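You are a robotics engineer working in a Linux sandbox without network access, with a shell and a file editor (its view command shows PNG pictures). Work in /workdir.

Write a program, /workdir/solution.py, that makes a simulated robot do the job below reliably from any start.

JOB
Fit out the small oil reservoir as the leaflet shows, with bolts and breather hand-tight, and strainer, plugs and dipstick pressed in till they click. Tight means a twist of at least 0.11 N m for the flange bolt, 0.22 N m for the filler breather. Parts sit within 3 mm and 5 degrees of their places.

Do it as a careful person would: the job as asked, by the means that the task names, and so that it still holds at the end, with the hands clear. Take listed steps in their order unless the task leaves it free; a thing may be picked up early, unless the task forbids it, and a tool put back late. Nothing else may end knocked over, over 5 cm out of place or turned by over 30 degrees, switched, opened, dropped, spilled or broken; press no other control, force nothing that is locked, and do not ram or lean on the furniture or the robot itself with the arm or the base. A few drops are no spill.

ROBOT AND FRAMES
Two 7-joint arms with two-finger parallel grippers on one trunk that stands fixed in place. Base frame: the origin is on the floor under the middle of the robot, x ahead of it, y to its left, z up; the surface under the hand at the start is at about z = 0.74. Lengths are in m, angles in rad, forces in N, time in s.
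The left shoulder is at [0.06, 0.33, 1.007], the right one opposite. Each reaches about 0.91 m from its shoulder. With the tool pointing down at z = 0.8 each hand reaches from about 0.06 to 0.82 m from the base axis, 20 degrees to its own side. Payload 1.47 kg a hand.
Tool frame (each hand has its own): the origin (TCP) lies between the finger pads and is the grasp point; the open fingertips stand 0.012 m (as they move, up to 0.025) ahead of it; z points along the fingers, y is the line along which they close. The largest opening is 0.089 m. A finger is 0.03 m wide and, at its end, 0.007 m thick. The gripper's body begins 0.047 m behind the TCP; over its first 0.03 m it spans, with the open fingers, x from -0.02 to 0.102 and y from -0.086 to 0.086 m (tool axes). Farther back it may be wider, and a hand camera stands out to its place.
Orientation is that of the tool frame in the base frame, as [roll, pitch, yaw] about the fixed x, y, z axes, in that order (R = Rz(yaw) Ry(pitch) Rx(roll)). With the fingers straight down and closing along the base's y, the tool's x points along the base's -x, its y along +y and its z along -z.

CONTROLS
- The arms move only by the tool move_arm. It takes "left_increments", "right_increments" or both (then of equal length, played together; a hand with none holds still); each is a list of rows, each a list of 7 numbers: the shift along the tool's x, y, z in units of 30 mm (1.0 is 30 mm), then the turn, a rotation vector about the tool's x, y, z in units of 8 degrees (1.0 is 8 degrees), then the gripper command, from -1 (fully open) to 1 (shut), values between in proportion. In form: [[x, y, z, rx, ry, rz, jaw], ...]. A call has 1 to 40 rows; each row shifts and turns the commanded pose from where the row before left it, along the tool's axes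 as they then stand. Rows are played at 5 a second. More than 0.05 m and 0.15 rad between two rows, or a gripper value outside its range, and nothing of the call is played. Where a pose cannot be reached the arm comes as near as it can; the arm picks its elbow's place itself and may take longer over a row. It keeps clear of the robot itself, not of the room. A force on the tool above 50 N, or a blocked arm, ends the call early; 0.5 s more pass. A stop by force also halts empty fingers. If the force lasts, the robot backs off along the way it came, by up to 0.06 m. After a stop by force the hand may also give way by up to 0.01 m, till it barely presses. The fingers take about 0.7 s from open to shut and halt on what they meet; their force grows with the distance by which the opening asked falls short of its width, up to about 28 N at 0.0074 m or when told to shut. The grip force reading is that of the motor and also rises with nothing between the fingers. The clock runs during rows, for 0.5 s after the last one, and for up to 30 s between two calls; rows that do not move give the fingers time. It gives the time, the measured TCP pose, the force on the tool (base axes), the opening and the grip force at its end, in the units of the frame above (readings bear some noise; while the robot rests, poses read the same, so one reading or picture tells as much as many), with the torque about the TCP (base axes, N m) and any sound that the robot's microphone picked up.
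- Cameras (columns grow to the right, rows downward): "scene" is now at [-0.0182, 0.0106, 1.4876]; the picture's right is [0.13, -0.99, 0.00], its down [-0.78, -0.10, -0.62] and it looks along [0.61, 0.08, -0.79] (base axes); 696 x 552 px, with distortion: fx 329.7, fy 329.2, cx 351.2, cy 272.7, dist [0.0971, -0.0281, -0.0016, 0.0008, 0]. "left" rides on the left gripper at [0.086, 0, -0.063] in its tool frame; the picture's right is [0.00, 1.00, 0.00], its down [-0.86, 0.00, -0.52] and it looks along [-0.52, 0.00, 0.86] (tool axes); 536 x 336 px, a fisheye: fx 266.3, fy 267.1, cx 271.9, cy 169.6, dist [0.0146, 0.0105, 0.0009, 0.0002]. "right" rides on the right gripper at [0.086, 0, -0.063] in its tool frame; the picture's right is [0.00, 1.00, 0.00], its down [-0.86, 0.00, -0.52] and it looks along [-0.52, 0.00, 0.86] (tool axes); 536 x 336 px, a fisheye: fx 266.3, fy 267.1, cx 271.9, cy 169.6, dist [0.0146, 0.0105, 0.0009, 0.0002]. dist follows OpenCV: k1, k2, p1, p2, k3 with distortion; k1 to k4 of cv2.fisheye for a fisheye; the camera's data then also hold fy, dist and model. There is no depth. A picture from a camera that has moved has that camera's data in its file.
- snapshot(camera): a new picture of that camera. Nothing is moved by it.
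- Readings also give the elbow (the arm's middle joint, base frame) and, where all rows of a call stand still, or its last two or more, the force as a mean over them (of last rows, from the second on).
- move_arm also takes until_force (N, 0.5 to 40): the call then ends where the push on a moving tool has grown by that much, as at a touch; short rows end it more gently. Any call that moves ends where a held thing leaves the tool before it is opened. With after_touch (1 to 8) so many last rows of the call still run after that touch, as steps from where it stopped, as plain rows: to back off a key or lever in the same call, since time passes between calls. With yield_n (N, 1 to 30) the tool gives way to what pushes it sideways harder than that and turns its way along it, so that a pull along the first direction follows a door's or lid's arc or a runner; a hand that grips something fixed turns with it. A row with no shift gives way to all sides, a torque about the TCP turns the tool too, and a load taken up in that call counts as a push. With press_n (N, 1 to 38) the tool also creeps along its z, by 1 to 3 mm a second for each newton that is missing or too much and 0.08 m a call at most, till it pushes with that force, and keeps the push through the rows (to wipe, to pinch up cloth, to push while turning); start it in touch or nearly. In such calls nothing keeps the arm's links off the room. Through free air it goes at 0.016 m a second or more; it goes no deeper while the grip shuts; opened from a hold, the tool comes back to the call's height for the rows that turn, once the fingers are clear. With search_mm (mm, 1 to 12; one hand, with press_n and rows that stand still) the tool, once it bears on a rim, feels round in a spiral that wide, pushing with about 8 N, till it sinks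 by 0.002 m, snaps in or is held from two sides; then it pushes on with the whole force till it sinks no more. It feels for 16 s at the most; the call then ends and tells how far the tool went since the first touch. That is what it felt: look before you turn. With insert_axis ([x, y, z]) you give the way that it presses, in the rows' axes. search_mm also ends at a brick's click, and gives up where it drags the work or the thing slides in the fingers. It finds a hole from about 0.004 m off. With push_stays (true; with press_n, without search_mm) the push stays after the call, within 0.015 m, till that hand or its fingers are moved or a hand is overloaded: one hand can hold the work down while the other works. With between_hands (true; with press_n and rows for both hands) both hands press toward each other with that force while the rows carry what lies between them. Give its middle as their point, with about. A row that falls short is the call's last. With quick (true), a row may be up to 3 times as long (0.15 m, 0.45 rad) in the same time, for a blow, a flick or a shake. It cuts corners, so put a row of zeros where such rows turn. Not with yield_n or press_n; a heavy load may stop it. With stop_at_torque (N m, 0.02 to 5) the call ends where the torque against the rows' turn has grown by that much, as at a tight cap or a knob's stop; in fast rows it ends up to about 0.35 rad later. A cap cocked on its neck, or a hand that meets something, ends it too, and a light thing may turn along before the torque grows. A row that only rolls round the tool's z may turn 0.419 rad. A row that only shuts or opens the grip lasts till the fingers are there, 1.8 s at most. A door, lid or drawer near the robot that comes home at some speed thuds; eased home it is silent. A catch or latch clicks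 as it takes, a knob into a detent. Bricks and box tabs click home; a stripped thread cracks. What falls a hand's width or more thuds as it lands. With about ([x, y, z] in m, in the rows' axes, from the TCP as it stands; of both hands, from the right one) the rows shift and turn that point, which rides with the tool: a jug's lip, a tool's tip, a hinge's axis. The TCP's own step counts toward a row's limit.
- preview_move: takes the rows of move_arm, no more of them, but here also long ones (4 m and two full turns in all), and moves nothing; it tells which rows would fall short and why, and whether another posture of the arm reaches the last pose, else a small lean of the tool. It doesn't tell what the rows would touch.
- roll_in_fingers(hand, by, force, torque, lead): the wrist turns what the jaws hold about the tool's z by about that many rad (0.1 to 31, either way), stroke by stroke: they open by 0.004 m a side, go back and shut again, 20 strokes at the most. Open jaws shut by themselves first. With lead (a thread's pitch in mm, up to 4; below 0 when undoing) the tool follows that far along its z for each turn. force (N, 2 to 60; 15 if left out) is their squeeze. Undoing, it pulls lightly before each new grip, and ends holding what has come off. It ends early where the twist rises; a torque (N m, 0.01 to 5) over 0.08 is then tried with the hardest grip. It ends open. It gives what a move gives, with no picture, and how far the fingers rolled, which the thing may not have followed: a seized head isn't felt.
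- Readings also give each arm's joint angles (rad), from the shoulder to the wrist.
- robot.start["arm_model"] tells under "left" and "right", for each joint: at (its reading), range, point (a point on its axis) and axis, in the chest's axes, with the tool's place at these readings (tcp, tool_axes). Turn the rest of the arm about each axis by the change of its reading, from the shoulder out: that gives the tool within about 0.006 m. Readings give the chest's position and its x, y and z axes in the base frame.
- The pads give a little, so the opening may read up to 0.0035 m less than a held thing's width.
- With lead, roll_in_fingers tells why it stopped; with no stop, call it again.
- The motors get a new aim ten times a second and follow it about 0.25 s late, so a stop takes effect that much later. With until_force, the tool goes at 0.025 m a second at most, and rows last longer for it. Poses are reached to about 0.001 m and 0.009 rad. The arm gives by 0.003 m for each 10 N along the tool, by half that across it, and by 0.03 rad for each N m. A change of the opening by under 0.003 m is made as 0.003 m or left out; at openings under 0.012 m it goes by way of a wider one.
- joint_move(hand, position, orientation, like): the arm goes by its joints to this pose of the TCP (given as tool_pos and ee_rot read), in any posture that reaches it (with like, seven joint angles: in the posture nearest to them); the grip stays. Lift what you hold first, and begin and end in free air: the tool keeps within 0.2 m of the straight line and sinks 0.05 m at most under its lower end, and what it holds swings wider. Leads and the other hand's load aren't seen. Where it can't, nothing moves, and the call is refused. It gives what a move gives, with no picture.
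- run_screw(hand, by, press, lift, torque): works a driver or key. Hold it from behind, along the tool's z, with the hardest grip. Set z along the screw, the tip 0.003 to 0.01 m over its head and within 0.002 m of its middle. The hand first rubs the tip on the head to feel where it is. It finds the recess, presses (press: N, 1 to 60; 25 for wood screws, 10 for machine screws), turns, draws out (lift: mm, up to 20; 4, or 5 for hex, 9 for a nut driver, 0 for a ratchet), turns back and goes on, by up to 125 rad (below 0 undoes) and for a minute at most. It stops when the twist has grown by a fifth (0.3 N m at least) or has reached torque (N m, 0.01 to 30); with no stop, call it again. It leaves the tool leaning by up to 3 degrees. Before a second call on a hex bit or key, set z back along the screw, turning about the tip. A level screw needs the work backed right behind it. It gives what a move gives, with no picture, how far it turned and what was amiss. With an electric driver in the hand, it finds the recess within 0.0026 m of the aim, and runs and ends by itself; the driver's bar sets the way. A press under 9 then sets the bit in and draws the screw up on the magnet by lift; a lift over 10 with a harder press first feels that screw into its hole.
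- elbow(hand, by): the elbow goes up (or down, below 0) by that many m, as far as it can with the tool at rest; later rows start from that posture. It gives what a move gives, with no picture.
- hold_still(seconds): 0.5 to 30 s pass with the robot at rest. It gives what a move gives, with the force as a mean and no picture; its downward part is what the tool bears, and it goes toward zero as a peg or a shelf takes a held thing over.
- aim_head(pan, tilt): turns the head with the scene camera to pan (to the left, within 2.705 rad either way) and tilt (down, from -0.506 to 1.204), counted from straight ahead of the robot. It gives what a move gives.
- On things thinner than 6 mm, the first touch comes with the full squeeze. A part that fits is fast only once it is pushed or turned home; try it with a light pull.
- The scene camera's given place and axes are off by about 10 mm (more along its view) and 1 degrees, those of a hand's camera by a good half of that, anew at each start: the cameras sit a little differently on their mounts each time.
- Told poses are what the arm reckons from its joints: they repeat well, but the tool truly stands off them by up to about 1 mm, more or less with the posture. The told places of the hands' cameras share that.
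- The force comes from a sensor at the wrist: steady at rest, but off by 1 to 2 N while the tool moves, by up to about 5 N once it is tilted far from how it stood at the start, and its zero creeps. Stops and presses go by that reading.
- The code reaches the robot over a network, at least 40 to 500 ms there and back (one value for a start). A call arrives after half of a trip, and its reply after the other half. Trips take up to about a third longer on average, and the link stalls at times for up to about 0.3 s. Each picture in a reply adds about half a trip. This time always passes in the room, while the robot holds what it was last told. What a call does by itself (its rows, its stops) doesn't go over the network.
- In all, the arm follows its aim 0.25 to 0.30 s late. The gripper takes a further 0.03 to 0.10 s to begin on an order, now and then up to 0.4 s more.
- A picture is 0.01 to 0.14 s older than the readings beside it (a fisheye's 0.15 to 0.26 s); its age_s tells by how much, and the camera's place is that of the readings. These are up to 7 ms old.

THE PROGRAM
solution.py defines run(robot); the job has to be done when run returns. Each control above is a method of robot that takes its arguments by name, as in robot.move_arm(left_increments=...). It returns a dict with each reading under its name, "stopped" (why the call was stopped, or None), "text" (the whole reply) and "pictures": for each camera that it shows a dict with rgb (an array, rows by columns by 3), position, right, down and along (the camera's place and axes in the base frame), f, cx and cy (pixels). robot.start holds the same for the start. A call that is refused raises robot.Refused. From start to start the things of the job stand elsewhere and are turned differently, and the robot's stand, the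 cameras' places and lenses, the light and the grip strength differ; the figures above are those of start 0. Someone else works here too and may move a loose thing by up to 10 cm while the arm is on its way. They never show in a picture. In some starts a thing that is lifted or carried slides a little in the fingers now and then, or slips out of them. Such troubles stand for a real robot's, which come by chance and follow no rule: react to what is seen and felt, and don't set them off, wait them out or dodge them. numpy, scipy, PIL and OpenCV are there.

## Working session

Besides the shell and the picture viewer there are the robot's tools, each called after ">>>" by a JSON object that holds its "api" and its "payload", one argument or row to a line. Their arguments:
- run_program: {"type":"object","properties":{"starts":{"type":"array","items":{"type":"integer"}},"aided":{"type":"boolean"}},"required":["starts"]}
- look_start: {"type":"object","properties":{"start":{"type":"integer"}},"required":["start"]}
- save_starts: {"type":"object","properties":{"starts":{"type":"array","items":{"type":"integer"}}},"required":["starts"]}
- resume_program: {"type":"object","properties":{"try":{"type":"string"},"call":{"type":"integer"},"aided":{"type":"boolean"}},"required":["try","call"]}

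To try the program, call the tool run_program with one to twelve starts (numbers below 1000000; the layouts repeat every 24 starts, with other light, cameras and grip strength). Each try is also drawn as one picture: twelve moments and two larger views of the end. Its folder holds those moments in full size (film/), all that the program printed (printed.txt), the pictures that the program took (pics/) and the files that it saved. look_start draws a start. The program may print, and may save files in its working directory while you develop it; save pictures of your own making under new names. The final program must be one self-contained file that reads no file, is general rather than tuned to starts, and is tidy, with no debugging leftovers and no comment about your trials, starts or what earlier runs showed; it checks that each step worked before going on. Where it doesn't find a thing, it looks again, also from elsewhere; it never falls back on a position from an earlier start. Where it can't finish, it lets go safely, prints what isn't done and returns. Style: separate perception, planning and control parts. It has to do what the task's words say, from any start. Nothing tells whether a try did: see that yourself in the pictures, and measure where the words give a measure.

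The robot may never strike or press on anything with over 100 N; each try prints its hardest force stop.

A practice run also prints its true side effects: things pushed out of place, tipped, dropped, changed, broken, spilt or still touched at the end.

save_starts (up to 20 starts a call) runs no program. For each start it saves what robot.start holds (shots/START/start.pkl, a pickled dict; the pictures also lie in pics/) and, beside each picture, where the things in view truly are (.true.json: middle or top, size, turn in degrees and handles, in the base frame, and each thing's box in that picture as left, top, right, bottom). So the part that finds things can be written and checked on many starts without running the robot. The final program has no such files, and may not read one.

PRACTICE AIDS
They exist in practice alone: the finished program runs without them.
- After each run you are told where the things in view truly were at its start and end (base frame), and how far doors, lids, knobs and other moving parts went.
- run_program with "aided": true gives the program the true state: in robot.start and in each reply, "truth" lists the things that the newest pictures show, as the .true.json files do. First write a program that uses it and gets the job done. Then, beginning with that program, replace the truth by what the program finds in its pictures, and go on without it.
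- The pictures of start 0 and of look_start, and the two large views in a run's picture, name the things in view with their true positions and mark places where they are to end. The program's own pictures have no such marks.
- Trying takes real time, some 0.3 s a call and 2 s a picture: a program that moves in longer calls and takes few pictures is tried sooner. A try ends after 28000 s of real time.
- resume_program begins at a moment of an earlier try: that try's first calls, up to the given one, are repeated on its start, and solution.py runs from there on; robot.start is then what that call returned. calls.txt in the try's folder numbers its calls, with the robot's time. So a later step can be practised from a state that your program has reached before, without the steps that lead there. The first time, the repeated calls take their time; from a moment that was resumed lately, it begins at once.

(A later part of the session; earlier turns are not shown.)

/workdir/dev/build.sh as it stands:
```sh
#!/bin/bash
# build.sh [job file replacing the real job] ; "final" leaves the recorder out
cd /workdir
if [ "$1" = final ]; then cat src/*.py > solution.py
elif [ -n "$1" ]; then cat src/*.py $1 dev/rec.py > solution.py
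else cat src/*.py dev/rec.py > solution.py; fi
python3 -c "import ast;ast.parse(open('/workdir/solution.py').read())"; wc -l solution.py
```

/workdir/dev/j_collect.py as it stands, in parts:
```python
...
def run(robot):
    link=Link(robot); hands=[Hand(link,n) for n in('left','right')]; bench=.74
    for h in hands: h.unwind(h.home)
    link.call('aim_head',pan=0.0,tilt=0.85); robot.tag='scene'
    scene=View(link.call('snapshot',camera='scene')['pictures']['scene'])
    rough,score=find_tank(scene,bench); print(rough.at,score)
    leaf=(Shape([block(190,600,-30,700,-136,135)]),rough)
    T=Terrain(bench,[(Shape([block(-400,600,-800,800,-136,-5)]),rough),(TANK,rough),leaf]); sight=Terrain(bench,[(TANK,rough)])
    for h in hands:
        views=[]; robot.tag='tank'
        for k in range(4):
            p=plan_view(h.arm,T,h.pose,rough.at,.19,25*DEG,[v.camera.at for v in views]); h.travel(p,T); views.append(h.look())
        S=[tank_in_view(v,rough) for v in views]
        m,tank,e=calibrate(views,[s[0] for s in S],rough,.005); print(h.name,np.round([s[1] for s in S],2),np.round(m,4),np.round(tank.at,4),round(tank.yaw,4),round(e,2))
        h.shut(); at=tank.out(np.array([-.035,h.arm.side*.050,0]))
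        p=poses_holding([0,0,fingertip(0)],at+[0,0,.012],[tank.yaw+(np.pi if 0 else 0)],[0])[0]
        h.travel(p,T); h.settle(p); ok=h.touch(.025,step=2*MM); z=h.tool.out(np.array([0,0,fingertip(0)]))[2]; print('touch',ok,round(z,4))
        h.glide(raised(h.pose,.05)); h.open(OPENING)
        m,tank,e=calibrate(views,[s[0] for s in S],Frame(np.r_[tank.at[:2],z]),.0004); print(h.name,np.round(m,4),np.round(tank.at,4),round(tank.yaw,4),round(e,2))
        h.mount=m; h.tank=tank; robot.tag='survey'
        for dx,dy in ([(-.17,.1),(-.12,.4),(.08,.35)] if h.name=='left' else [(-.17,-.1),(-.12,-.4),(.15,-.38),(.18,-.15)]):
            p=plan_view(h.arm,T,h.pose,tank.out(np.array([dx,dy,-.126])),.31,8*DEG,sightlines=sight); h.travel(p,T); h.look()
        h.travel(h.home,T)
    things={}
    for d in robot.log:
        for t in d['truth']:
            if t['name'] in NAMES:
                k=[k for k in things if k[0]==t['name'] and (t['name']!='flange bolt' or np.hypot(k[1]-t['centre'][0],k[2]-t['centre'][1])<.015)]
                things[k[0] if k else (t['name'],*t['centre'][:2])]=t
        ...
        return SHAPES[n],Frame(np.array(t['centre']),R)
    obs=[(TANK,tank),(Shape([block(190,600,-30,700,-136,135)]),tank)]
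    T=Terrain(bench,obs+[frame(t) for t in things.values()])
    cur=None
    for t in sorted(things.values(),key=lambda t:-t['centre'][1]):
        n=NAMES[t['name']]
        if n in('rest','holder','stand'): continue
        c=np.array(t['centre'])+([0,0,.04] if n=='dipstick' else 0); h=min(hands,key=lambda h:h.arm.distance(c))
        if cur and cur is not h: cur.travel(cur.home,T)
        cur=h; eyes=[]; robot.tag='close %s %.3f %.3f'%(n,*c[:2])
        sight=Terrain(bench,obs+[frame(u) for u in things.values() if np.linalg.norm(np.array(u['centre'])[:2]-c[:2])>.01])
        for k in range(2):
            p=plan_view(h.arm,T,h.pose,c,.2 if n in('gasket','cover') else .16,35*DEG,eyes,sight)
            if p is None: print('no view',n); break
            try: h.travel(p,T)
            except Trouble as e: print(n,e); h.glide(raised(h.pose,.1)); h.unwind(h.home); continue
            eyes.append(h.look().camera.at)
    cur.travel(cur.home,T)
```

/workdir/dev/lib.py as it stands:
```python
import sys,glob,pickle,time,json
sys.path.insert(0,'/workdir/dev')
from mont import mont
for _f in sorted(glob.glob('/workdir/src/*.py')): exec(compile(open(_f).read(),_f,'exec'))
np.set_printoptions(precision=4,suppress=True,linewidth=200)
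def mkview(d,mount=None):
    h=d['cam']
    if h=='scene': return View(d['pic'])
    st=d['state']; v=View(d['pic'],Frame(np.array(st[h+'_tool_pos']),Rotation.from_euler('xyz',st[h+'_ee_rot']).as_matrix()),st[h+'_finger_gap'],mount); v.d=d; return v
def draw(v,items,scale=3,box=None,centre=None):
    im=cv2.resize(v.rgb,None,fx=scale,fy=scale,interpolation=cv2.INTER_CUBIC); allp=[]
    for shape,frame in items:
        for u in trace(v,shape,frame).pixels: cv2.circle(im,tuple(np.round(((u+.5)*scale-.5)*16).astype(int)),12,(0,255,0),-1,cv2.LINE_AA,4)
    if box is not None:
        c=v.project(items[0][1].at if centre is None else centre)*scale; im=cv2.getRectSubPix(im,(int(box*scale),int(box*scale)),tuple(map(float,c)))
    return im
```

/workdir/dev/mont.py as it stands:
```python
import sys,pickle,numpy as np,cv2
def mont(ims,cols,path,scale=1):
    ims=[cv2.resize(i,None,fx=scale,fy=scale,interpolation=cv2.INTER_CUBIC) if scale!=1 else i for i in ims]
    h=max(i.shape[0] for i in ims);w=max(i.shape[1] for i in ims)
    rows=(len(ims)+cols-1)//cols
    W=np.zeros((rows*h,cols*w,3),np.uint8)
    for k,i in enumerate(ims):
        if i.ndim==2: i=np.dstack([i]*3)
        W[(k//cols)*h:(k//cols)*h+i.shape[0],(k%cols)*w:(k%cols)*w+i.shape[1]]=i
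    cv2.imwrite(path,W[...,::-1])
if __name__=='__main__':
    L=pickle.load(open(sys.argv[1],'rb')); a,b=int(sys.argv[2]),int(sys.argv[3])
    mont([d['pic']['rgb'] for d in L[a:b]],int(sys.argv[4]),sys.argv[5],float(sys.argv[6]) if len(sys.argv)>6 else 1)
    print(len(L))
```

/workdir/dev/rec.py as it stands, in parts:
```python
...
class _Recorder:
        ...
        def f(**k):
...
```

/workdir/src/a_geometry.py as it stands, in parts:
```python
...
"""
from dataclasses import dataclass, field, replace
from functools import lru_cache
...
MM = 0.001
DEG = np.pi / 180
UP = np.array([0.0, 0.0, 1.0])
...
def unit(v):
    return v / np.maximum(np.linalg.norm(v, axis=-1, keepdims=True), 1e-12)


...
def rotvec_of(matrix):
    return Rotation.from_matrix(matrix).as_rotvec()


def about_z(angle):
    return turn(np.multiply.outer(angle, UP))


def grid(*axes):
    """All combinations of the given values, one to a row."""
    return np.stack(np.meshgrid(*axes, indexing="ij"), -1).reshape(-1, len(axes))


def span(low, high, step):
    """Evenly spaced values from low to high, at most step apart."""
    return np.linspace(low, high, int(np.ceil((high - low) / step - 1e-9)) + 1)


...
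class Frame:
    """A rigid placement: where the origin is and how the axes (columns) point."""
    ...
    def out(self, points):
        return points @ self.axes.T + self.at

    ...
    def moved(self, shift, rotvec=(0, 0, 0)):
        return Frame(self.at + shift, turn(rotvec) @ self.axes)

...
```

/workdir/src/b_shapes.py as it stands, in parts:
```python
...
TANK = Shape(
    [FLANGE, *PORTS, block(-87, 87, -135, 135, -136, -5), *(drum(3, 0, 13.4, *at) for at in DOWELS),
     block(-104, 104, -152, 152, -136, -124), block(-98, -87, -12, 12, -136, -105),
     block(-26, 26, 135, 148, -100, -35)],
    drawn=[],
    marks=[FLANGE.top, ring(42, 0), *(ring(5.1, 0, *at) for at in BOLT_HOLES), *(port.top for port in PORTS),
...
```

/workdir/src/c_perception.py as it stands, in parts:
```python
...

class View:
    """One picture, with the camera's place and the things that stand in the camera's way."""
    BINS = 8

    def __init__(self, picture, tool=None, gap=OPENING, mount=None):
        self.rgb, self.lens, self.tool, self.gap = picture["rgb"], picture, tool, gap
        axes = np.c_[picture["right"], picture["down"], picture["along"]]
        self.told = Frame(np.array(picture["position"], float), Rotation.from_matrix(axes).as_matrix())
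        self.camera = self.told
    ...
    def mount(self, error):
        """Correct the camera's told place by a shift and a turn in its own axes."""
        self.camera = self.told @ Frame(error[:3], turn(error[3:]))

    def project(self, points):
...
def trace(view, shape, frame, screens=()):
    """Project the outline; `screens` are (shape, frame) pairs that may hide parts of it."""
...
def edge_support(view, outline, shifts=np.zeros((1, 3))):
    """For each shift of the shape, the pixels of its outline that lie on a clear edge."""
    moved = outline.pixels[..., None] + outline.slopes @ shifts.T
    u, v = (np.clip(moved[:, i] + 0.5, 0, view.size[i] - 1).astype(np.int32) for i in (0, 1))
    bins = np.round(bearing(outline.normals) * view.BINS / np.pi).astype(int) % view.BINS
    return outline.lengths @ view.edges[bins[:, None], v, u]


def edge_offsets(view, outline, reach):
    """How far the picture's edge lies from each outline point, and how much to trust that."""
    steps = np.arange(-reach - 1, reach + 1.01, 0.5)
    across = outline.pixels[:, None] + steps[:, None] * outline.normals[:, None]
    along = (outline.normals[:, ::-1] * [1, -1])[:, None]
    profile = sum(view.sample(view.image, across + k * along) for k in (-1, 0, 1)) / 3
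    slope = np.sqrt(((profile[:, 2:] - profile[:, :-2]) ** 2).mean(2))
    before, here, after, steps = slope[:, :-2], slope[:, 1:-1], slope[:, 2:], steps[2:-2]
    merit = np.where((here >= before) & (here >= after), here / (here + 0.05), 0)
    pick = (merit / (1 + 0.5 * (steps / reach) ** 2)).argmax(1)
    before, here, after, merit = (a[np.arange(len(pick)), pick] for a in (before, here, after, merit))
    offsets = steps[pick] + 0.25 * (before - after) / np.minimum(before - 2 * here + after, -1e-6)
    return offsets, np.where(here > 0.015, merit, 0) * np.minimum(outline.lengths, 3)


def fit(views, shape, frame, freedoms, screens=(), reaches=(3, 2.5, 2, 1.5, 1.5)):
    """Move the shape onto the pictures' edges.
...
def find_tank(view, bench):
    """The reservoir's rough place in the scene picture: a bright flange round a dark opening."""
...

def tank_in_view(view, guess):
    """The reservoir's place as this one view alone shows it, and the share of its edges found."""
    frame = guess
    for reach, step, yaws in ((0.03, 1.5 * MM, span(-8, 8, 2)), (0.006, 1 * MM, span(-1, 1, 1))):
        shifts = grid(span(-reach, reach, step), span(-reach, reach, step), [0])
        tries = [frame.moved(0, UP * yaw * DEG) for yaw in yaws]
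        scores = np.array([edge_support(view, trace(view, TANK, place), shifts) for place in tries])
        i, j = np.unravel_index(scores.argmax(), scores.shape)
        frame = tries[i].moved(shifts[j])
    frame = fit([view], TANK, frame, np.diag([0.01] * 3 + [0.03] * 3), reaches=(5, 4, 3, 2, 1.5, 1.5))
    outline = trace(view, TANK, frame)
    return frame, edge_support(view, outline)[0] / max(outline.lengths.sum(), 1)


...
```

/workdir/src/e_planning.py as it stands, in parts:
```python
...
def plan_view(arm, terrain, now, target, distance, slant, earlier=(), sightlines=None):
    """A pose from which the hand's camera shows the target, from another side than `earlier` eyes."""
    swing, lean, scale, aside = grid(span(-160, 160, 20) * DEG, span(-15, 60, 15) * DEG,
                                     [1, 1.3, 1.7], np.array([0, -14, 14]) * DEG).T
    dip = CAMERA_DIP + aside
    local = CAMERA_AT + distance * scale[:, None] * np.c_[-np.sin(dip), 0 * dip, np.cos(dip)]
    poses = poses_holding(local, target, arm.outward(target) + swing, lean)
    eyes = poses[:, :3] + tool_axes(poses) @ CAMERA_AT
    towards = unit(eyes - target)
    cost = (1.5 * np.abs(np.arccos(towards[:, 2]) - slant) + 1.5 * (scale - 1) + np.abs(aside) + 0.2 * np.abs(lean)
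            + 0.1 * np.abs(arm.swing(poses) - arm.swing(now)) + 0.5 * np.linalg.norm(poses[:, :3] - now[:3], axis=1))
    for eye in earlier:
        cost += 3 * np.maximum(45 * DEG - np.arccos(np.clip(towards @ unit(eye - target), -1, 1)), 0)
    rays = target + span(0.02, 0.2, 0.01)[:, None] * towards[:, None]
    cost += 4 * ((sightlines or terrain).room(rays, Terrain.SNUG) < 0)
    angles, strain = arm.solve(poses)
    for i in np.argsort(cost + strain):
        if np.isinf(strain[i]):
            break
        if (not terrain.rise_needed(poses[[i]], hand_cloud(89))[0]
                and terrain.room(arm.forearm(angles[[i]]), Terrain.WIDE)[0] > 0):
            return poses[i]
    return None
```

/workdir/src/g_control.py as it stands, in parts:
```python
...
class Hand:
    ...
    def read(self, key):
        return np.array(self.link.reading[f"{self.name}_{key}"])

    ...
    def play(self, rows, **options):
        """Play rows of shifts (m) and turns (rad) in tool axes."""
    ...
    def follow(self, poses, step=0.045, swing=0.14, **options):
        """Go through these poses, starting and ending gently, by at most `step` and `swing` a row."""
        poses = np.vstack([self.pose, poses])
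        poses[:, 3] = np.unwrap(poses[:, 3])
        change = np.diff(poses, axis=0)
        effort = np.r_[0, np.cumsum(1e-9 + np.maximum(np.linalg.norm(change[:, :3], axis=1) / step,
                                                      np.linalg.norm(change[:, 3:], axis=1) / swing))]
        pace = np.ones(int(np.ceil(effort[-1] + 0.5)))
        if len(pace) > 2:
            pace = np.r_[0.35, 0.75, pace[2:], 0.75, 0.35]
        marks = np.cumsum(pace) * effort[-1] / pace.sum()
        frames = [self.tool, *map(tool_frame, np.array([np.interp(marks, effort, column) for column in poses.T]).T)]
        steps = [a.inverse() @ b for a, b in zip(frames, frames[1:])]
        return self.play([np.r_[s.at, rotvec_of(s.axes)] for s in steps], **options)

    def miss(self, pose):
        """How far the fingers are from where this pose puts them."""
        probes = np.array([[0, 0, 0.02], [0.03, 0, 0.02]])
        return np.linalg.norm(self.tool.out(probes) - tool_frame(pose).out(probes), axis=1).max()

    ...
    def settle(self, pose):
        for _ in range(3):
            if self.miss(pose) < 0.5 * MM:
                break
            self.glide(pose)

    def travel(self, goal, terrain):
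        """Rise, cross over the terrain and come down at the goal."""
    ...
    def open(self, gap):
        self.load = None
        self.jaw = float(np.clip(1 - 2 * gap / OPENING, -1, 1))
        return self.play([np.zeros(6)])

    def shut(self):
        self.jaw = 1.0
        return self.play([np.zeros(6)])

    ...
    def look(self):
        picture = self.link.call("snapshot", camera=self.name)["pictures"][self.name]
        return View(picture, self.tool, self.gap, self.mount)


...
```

```bash
cd /workdir && python3 - <<'EOF'
import re
p='src/c_perception.py'; s=open(p).read()
a=s.index('def tank_in_view'); 
s=s[:a]+'''def tank_in_view(view, guess, reach):
    """The reservoir's place as this one view alone shows it, and the share of its edges found."""
    tiles = grid(*[span(-reach, reach, 0.02)] * 2, [0]) if reach else [0]
    frames = [guess.moved(tile, UP * yaw * DEG) for tile in tiles for yaw in span(-6, 6, 2)]
    frame = search([view], TANK, frames, grid(*[span(-0.01, 0.01, 1.5 * MM)] * 2, [-0.005, 0, 0.005]))[1]
    frame = fit([view], TANK, frame, np.diag([0.01] * 3 + [0.03] * 3), reaches=(5, 4, 3, 2, 1.5, 1.5))
    return frame, share_seen([view], TANK, frame)


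def calibrate(views, guess, height_doubt):
    """The camera's mounting error and the reservoir's place that best explain these views of it."""
    points = TANK.samples[0][::8]
    seen = [view.project(view.tank.out(points)) for view in views]
    doubts = np.array([0.005] * 3 + [0.012] * 3 + [0.05, 0.05, height_doubt, 0.2])
    views = [copy(view) for view in views]

    def misfit(x):
        tank = Frame(guess.at + x[6:9], about_z(x[9]))
        for view in views:
            view.mount(x[:6])
        errors = [(view.project(tank.out(points)) - pixels).ravel() for view, pixels in zip(views, seen)]
        return np.r_[np.concatenate(errors) * 0.4, x / doubts]

    best = least_squares(misfit, np.zeros(10), x_scale=1e-3)
    error = np.sqrt(np.mean(best.fun[:-10] ** 2)) / 0.4
    return best.x[:6], Frame(guess.at + best.x[6:9], about_z(best.x[9])), error
'''
s=s.replace('''def edge_offsets(''','''def share_seen(views, shape, frame, screens=()):
    """How much of the shape's outline the pictures bear out, from 0 to 1."""
    outlines = [trace(view, shape, frame, screens) for view in views]
    return (sum(edge_support(view, outline)[0] for view, outline in zip(views, outlines))
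            / max(sum(outline.lengths.sum() for outline in outlines), 20))


def search(views, shape, frames, shifts, screens=()):
    """The best score and placement among these frames, each tried at all these small shifts."""
    scores = np.zeros((len(frames), len(shifts)))
    for i, frame in enumerate(frames):
        for view in views:
            outline = trace(view, shape, frame, screens)
            scores[i] += edge_support(view, outline, shifts) - CHANCE_EDGE * outline.lengths.sum()
    i, j = np.unravel_index(scores.argmax(), scores.shape)
    return scores[i, j], frames[i].moved(shifts[j])


def edge_offsets(''')
s=s.replace('''class View:''','''CHANCE_EDGE = 0.25      # an outline with less support than this speaks against a placement


class View:''',1)
open(p,'w').write(s)
p='src/a_geometry.py'; s=open(p).read()
s=s.replace("from dataclasses","from copy import copy\nfrom dataclasses"); open(p,'w').write(s)
p='src/e_planning.py'; s=open(p).read()
s=s.replace("span(-15, 60, 15) * DEG","span(-15, 45, 15) * DEG").replace("0.2 * np.abs(lean)","0.4 * np.abs(lean)"); open(p,'w').write(s)
p='src/g_control.py'; s=open(p).read()
s=s.replace("""return self.play([np.r_[s.at, rotvec_of(s.axes)] for s in steps], **options)""","""return self.play([*(np.r_[s.at, rotvec_of(s.axes)] for s in steps), np.zeros(6)], **options)""").replace("if self.miss(pose) < 0.5 * MM","if self.miss(pose) < 0.8 * MM"); open(p,'w').write(s)
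EOF
cat > dev/t3.py <<'EOF'
exec(open('/workdir/dev/lib.py').read())
for run in sys.argv[1:]:
    L=pickle.load(open(run+'/log.pkl','rb')); rough,_=find_tank(mkview(L[0]),.74)
    for h in('left','right'):
        V=[mkview(d) for d in L if d['tag']=='tank' and d['cam']==h]; g=rough; reach=.04; t=time.time(); S=[]
        for v in V:
            v.tank,s=tank_in_view(v,g,reach); S.append(s)
            if s>.55: g=Frame(np.r_[v.tank.at[:2],rough.at[2]]); reach=.01
        m,tank,e=calibrate(V,rough,.002); print(run,h,np.round(S,2),m,tank.at,round(tank.yaw,4),round(e,2),round(time.time()-t,1))
EOF
python3 dev/t3.py runs/014_*; grep -i -m2 -A12 leaflet shots/2/pics/*scene.true.json | tr -d '\n ' | cut -c1-600; python3 - <<'EOF'
import pickle
L=pickle.load(open('/workdir/runs/014_start1/log.pkl','rb'))
for i,d in enumerate(L):
    b=[t['centre'] for t in d['truth'] if t['name']=='flange bolt' and t['centre'][1]>0.05]
    if d['cam']!='scene': print(i,d['tag'],d['cam'],d['state']['clock'],d['state'][d['cam']+'_tool_pos'],b)
print([t for t in L[0]['truth'] if t['name'] not in ('flange bolt',)][:30])
EOF
```

```text
runs/014_start0 left [0.72 0.79 0.72 0.61] [ 0.0001  0.0029  0.0114 -0.0063 -0.0021 -0.0045] [0.6204 0.0894 0.8758] 0.0057 0.57 1.8
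runs/014_start0 right [0.73 0.81 0.77 0.8 ] [ 0.0013  0.0043  0.0056 -0.0013 -0.0059  0.0056] [0.6202 0.0901 0.8752] -0.0035 0.39 1.6
runs/014_start1 left [0.74 0.79 0.76 0.79] [ 0.0045  0.0045  0.0039  0.008   0.0061 -0.0004] [ 0.5701 -0.0603  0.8757] 0.0004 0.22 1.6
runs/014_start1 right [0.71 0.75 0.52 0.48] [ 0.003   0.0053  0.013   0.0009  0.0006 -0.0602] [ 0.5693 -0.0602  0.8726] 0.0587 2.59 1.7
{"time_s":0.0,"things":[{"name":"corkgasket","centre":[0.528,0.241,0.755],"size":[0.124,0.132,0.003],"yaw":-91.0,"tilt":0,"foot_top_z":[0.754,0.757],"box":[232,216,291,259]},{"name":"coverplate","centre":[0.36,0.259,0.753],"size":[0.124,0.132,0.026],"yaw":-179.0,"tilt":0,"foot_top_z":[0.74,0.766],"box":[210,273,276,322]},{"name":"fillerscreen","centre":[0.639,-0.129,0.758],"size":[0.031,0.031,0.036],"yaw":-71.0,"tilt":0,"foot_top_z":[0.74,0.776]},{"name":"suctionstrainer","centre":[0.454,0.46,0.761],"size":[0.042,0.042,0.08],"yaw":131.0,"tilt":90,"foot_top_z":[0.74,0.782],"box":[147,241,187,26
1 tank left 14.6 [0.5916, -0.0535, 0.9765] [[0.409, 0.116, 0.752]]
2 tank left 18.8 [0.5733, -0.0548, 0.9745] [[0.409, 0.116, 0.752]]
3 tank left 23.3 [0.5904, 0.0331, 0.9359] [[0.409, 0.116, 0.752]]
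4 tank left 28.2 [0.5449, -0.0355, 0.9683] [[0.409, 0.116, 0.752]]
5 survey left 47.7 [0.4196, 0.0393, 0.9637] [[0.409, 0.116, 0.752]]
6 survey left 50.9 [0.4635, 0.3532, 0.9652] [[0.409, 0.116, 0.752]]
7 survey left 53.6 [0.6663, 0.3004, 0.9643] [[0.409, 0.116, 0.752]]
8 tank right 63.7 [0.5927, -0.0408, 0.9753] [[0.409, 0.116, 0.752]]
9 tank right 67.8 [0.5857, -0.0578, 0.9759] [[0.409, 0.116, 0.752]]
10 tank right 72.2 [0.5318, 0.0166, 0.9366] [[0.409, 0.116, 0.752]]
11 tank right 75.3 [0.5029, -0.0579, 0.9361] [[0.409, 0.116, 0.752]]
12 survey right 92.0 [0.4191, -0.1579, 0.9575] [[0.409, 0.116, 0.752]]
13 survey right 95.2 [0.4607, -0.4722, 0.9589] [[0.409, 0.116, 0.752]]
14 survey right 98.0 [0.685, -0.4246, 0.9569] [[0.409, 0.116, 0.752]]
15 survey right 101.7 [0.7679, -0.2181, 0.9578] [[0.409, 0.116, 0.752]]
16 close strainer 0.433 0.370 left 112.1 [0.4295, 0.371, 0.8354] [[0.409, 0.116, 0.752]]
17 close strainer 0.433 0.370 left 116.3 [0.4341, 0.3668, 0.8349] [[0.409, 0.116, 0.752]]
18 close gasket 0.611 0.245 left 119.0 [0.6107, 0.2623, 0.8623] [[0.409, 0.116, 0.752]]
19 close gasket 0.611 0.245 left 123.8 [0.6257, 0.2357, 0.8635] [[0.409, 0.116, 0.752]]
20 close cover 0.433 0.232 left 126.3 [0.4471, 0.2228, 0.8618] [[0.409, 0.116, 0.752]]
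21 close cover 0.433 0.232 left 130.4 [0.441, 0.248, 0.8605] [[0.409, 0.116, 0.752]]
22 close bolt 0.409 0.116 left 134.1 [0.4056, 0.1142, 0.8257] [[0.349, 0.131, 0.751]]
23 close bolt 0.409 0.116 left 138.8 [0.4097, 0.1193, 0.8258] [[0.349, 0.132, 0.751]]
24 close red plug 0.435 -0.117 right 152.9 [0.4198, -0.1152, 0.824] [[0.349, 0.132, 0.751]]
25 close red plug 0.435 -0.117 right 158.7 [0.4124, -0.1206, 0.8237] [[0.349, 0.132, 0.751]]
26 close bolt 0.692 -0.126 right 164.8 [0.7179, -0.1745, 0.922] [[0.349, 0.132, 0.751]]
27 close bolt 0.692 -0.126 right 171.3 [0.6941, -0.1168, 0.9296] [[0.349, 0.132, 0.751]]
28 close bolt 0.432 -0.169 right 176.6 [0.4167, -0.1648, 0.8245] [[0.349, 0.132, 0.751]]
29 close bolt 0.432 -0.169 right 183.3 [0.4206, -0.2602, 0.7873] [[0.349, 0.132, 0.751]]
30 close blue plug 0.621 -0.213 right 190.6 [0.6213, -0.2352, 0.8667] [[0.349, 0.132, 0.751]]
31 close blue plug 0.621 -0.213 right 195.9 [0.6749, -0.202, 0.9218] [[0.349, 0.132, 0.751]]
32 close dipstick 0.661 -0.305 right 198.1 [0.6581, -0.3053, 0.9219] [[0.349, 0.132, 0.751]]
33 close dipstick 0.661 -0.305 right 202.9 [0.6618, -0.302, 0.9213] [[0.349, 0.132, 0.751]]
34 close bolt 0.622 -0.308 right 206.2 [0.6059, -0.3217, 0.8696] [[0.349, 0.132, 0.751]]
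35 close bolt 0.622 -0.308 right 212.4 [0.5929, -0.3346, 0.8452] [[0.349, 0.132, 0.751]]
36 close screen 0.548 -0.493 right 215.0 [0.5447, -0.4938, 0.8325] [[0.349, 0.132, 0.751]]
37 close screen 0.548 -0.493 right 219.7 [0.5486, -0.4902, 0.8323] [[0.349, 0.132, 0.751]]
38 close breather 0.426 -0.522 right 222.1 [0.4264, -0.5181, 0.8376] [[0.349, 0.132, 0.751]]
39 close breather 0.426 -0.522 right 226.8 [0.4232, -0.523, 0.8374] [[0.349, 0.132, 0.751]]
[{'name': 'cork gasket', 'centre': [0.611, 0.245, 0.755], 'size': [0.124, 0.132, 0.003], 'yaw': -112.0, 'tilt': 0, 'foot_top_z': [0.754, 0.757]}, {'name': 'cover plate', 'centre': [0.433, 0.232, 0.753], 'size': [0.124, 0.132, 0.026], 'yaw': -97.0, 'tilt': 0, 'foot_top_z': [0.74, 0.766]}, {'name': 'filler screen', 'centre': [0.548, -0.493, 0.758], 'size': [0.031, 0.031, 0.036], 'yaw': 139.0, 'tilt': 0, 'foot_top_z': [0.74, 0.776]}, {'name': 'suction strainer', 'centre': [0.433, 0.37, 0.761], 'size': [0.042, 0.042, 0.08], 'yaw': 159.0, 'tilt': 90, 'foot_top_z': [0.74, 0.782]}, {'name': 'filler breather', 'centre': [0.426, -0.522, 0.763], 'size': [0.053, 0.048, 0.046], 'yaw': 159.0, 'tilt': 0, 'foot_top_z': [0.74, 0.786]}, {'name': 'red port plug', 'centre': [0.435, -0.117, 0.752], 'size': [0.023, 0.023, 0.024], 'yaw': -99.0, 'tilt': 0, 'foot_top_z': [0.74, 0.764]}, {'name': 'blue port plug', 'centre': [0.621, -0.213, 0.752], 'size': [0.028, 0.028, 0.024], 'yaw': -96.0, 'tilt': 0, 'foot_top_z': [0.74, 0.764]}, {'name': 'dipstick', 'centre': [0.661, -0.305, 0.808], 'size': [0.024, 0.024, 0.112], 'yaw': -101.0, 'tilt': 0, 'foot_top_z': [0.752, 0.864]}]
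```

```bash
cd /workdir && cat > dev/t4.py <<'EOF'
exec(open('/workdir/dev/lib.py').read())
L=pickle.load(open('runs/014_start1/log.pkl','rb')); ims=[]
for i in (8,9,10,11):
    v=mkview(L[i]); f,s=tank_in_view(v,Frame(np.array([.57,-.06,.876])),.02); print(f.at,rotvec_of(f.axes),s); ims.append(draw(v,[(TANK,f)],2))
mont(ims,2,'tmp/m.png')
EOF
python3 dev/t4.py
```

```text
[ 0.5794 -0.052   0.8852] [0.004  0.0008 0.    ] 0.7149478281138487
[ 0.5757 -0.0701  0.8848] [-0.0005 -0.002   0.0005] 0.7501541789629906
[ 0.5699 -0.0577  0.8831] [-0.0072  0.1077  0.0002] 0.5254644294640022
[ 0.5681 -0.0557  0.8834] [ 0.0641 -0.0065  0.0017] 0.4798043527315148
```

View /workdir/tmp/m.png

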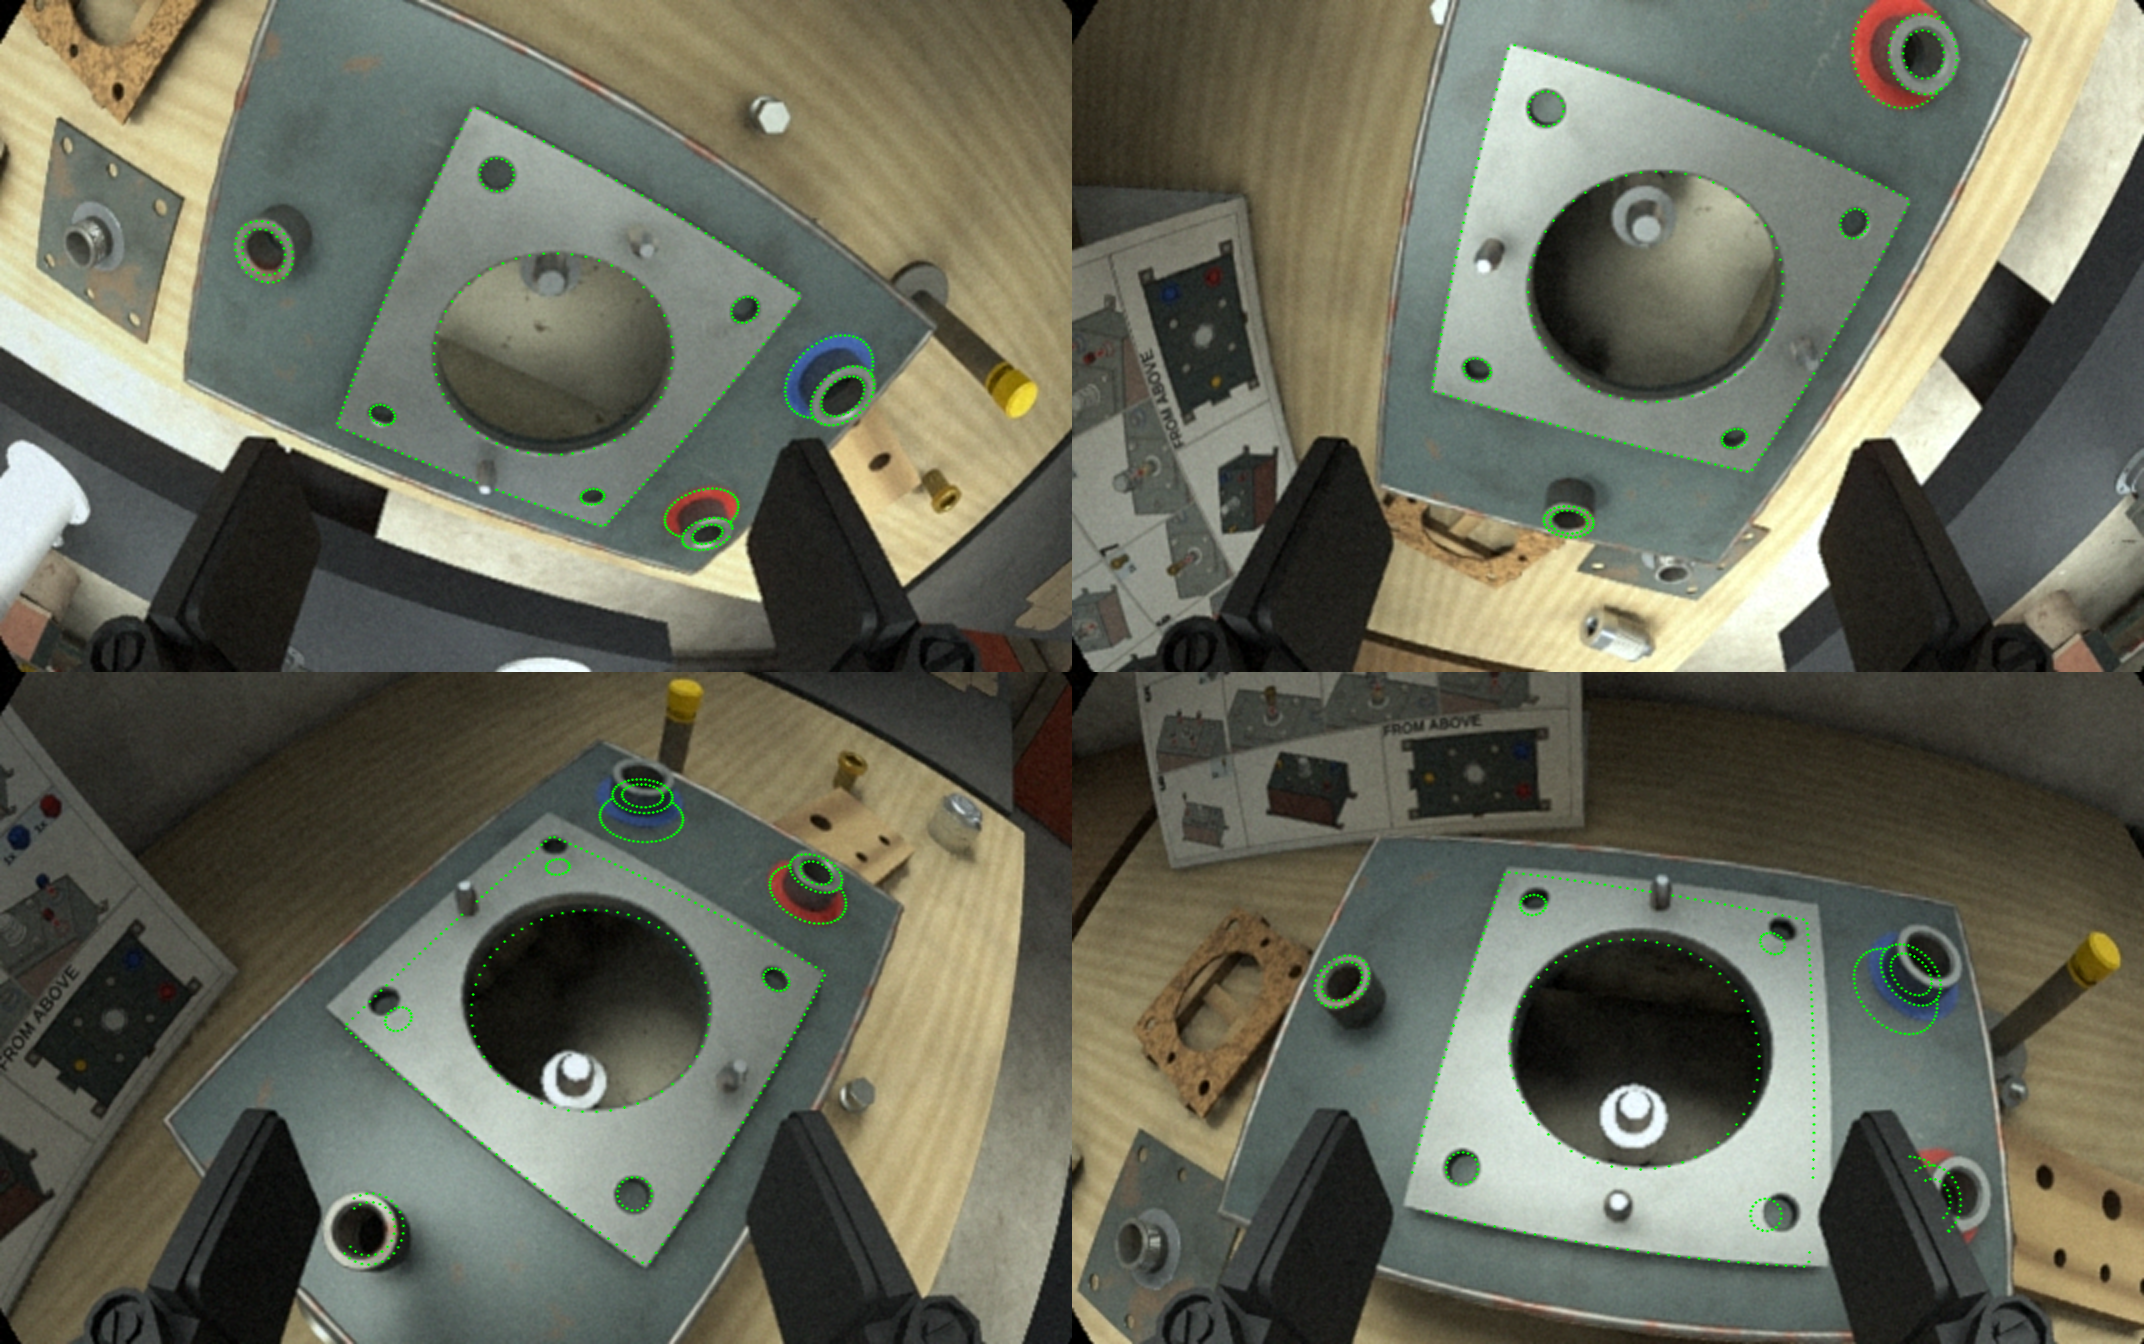

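```bash
cd /workdir && python3 - <<'EOF'
p='src/c_perception.py'; s=open(p).read()
a=s.index('    tiles = grid('); b=s.index('    return frame, share_seen')
s=s[:a]+'''    tiles, ray = grid(*[span(-reach, reach, 0.02)] * 2, [0]), unit(guess.at - view.camera.at)
    frames = [guess.moved(tile, UP * yaw * DEG) for tile in tiles for yaw in span(-6, 6, 2)]
    shifts = grid(*[span(-0.011, 0.011, 2 * MM)] * 2, span(-0.016, 0.016, 4 * MM)) @ np.array([[1, 0, 0], [0, 1, 0], ray])
    frame = search([view], TANK, frames, shifts)[1]
    frame = fit([view], TANK, frame, np.diag([0.01] * 3 + [0.002, 0.002, 0.02]), reaches=(6, 5, 4))
    frame = fit([view], TANK, frame, np.diag([0.01] * 3 + [0.02] * 3))
'''+s[b:]
open(p,'w').write(s)
EOF
cat > dev/t3.py <<'EOF'
exec(open('/workdir/dev/lib.py').read())
for run in sys.argv[1:]:
    L=pickle.load(open(run+'/log.pkl','rb')); rough,_=find_tank(mkview(L[0]),.74)
    for h in('left','right'):
        g=rough; m=np.zeros(6); V=[]; t=time.time(); S=[]
        for d in L:
            if d['tag']=='tank' and d['cam']==h:
                v=mkview(d,m); v.tank,s=tank_in_view(v,g,.01 if V else .04); S.append(s)
                if s>.6: V.append(v); m,g,e=calibrate(V,rough,.002)
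        print(run,h,np.round(S,2),m,g.at,round(g.yaw,4),round(e,2),round(time.time()-t,1))
EOF
python3 dev/t3.py runs/014_*; python3 - <<'EOF'
import json,glob
for i in range(24):
    for f in glob.glob(f'/workdir/shots/{i}/pics/*.true.json'):
        T=[t for t in json.load(open(f))['things'] if t['name']=='leaflet']
        if T: print(i,T[0]); break
EOF
```

```text
runs/014_start0 left [0.72 0.79 0.72 0.78] [ 0.      0.0027  0.0113 -0.0087 -0.0027 -0.0027] [0.6206 0.0897 0.8763] 0.0037 0.17 2.7
runs/014_start0 right [0.73 0.81 0.77 0.8 ] [ 0.0013  0.0043  0.0057 -0.0012 -0.0059  0.0056] [0.6202 0.0901 0.8752] -0.0035 0.4 2.6
runs/014_start1 left [0.74 0.79 0.76 0.8 ] [ 0.0045  0.0045  0.0039  0.0081  0.006  -0.0004] [ 0.5701 -0.0603  0.8757] 0.0004 0.22 2.8
runs/014_start1 right [0.71 0.75 0.79 0.82] [ 0.0018  0.0052  0.014  -0.0022  0.0026 -0.0039] [ 0.5698 -0.0595  0.8759] 0.0054 0.17 2.7
2 {'name': 'leaflet', 'centre': [0.756, 0.315, 0.873], 'size': [0.42, 0.193, 0.265], 'yaw': -82.0, 'tilt': 0, 'foot_top_z': [0.74, 1.005], 'box': [128, 67, 324, 208]}
18 {'name': 'leaflet', 'centre': [0.77, 0.274, 0.873], 'size': [0.42, 0.193, 0.265], 'yaw': -84.0, 'tilt': 0, 'foot_top_z': [0.74, 1.005], 'box': [138, 122, 312, 245]}
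```

```bash
cd /workdir && python3 - <<'EOF'
p='dev/j_collect.py'; s=open(p).read()
a=s.index("        views=[]; robot.tag='tank'"); b=s.index("        h.shut(); at=")
s=s[:a]+'''        views=[]; robot.tag='tank'; tank=rough; S=[]
        for k in range(4):
            p=plan_view(h.arm,T,h.pose,tank.at,.19,25*DEG,[v.camera.at for v in views]); h.travel(p,T); v=h.look()
            v.tank,s=tank_in_view(v,tank,.01 if views else .04); S.append(s)
            if s>.6: views.append(v); h.mount,tank,e=calibrate(views,rough,.002)
'''+s[b:]
s=s.replace("; print('touch',ok,round(z,4))","")
s=s.replace("m,tank,e=calibrate(views,[s[0] for s in S],Frame(np.r_[tank.at[:2],z]),.0004); print(h.name,np.round(m,4),np.round(tank.at,4),round(tank.yaw,4),round(e,2))","m,tank,e=calibrate(views,Frame(np.r_[tank.at[:2],z]),.0004); print(round(min(S),2),round(z,4),np.round(tank.at,4),round(tank.yaw,4),round(e,2)); robot.log[0][h.name]=(m,tank.at,tank.yaw)")
s=s.replace("; print(rough.at,score)","")
s=s.replace("        for dx,dy in (","        for dx,dy in (").replace("cur.travel(cur.home,T)\n","cur.travel(cur.home,T)\n")
open(p,'w').write(s)
EOF
dev/build.sh dev/j_collect.py
```

```text
909 solution.py
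```

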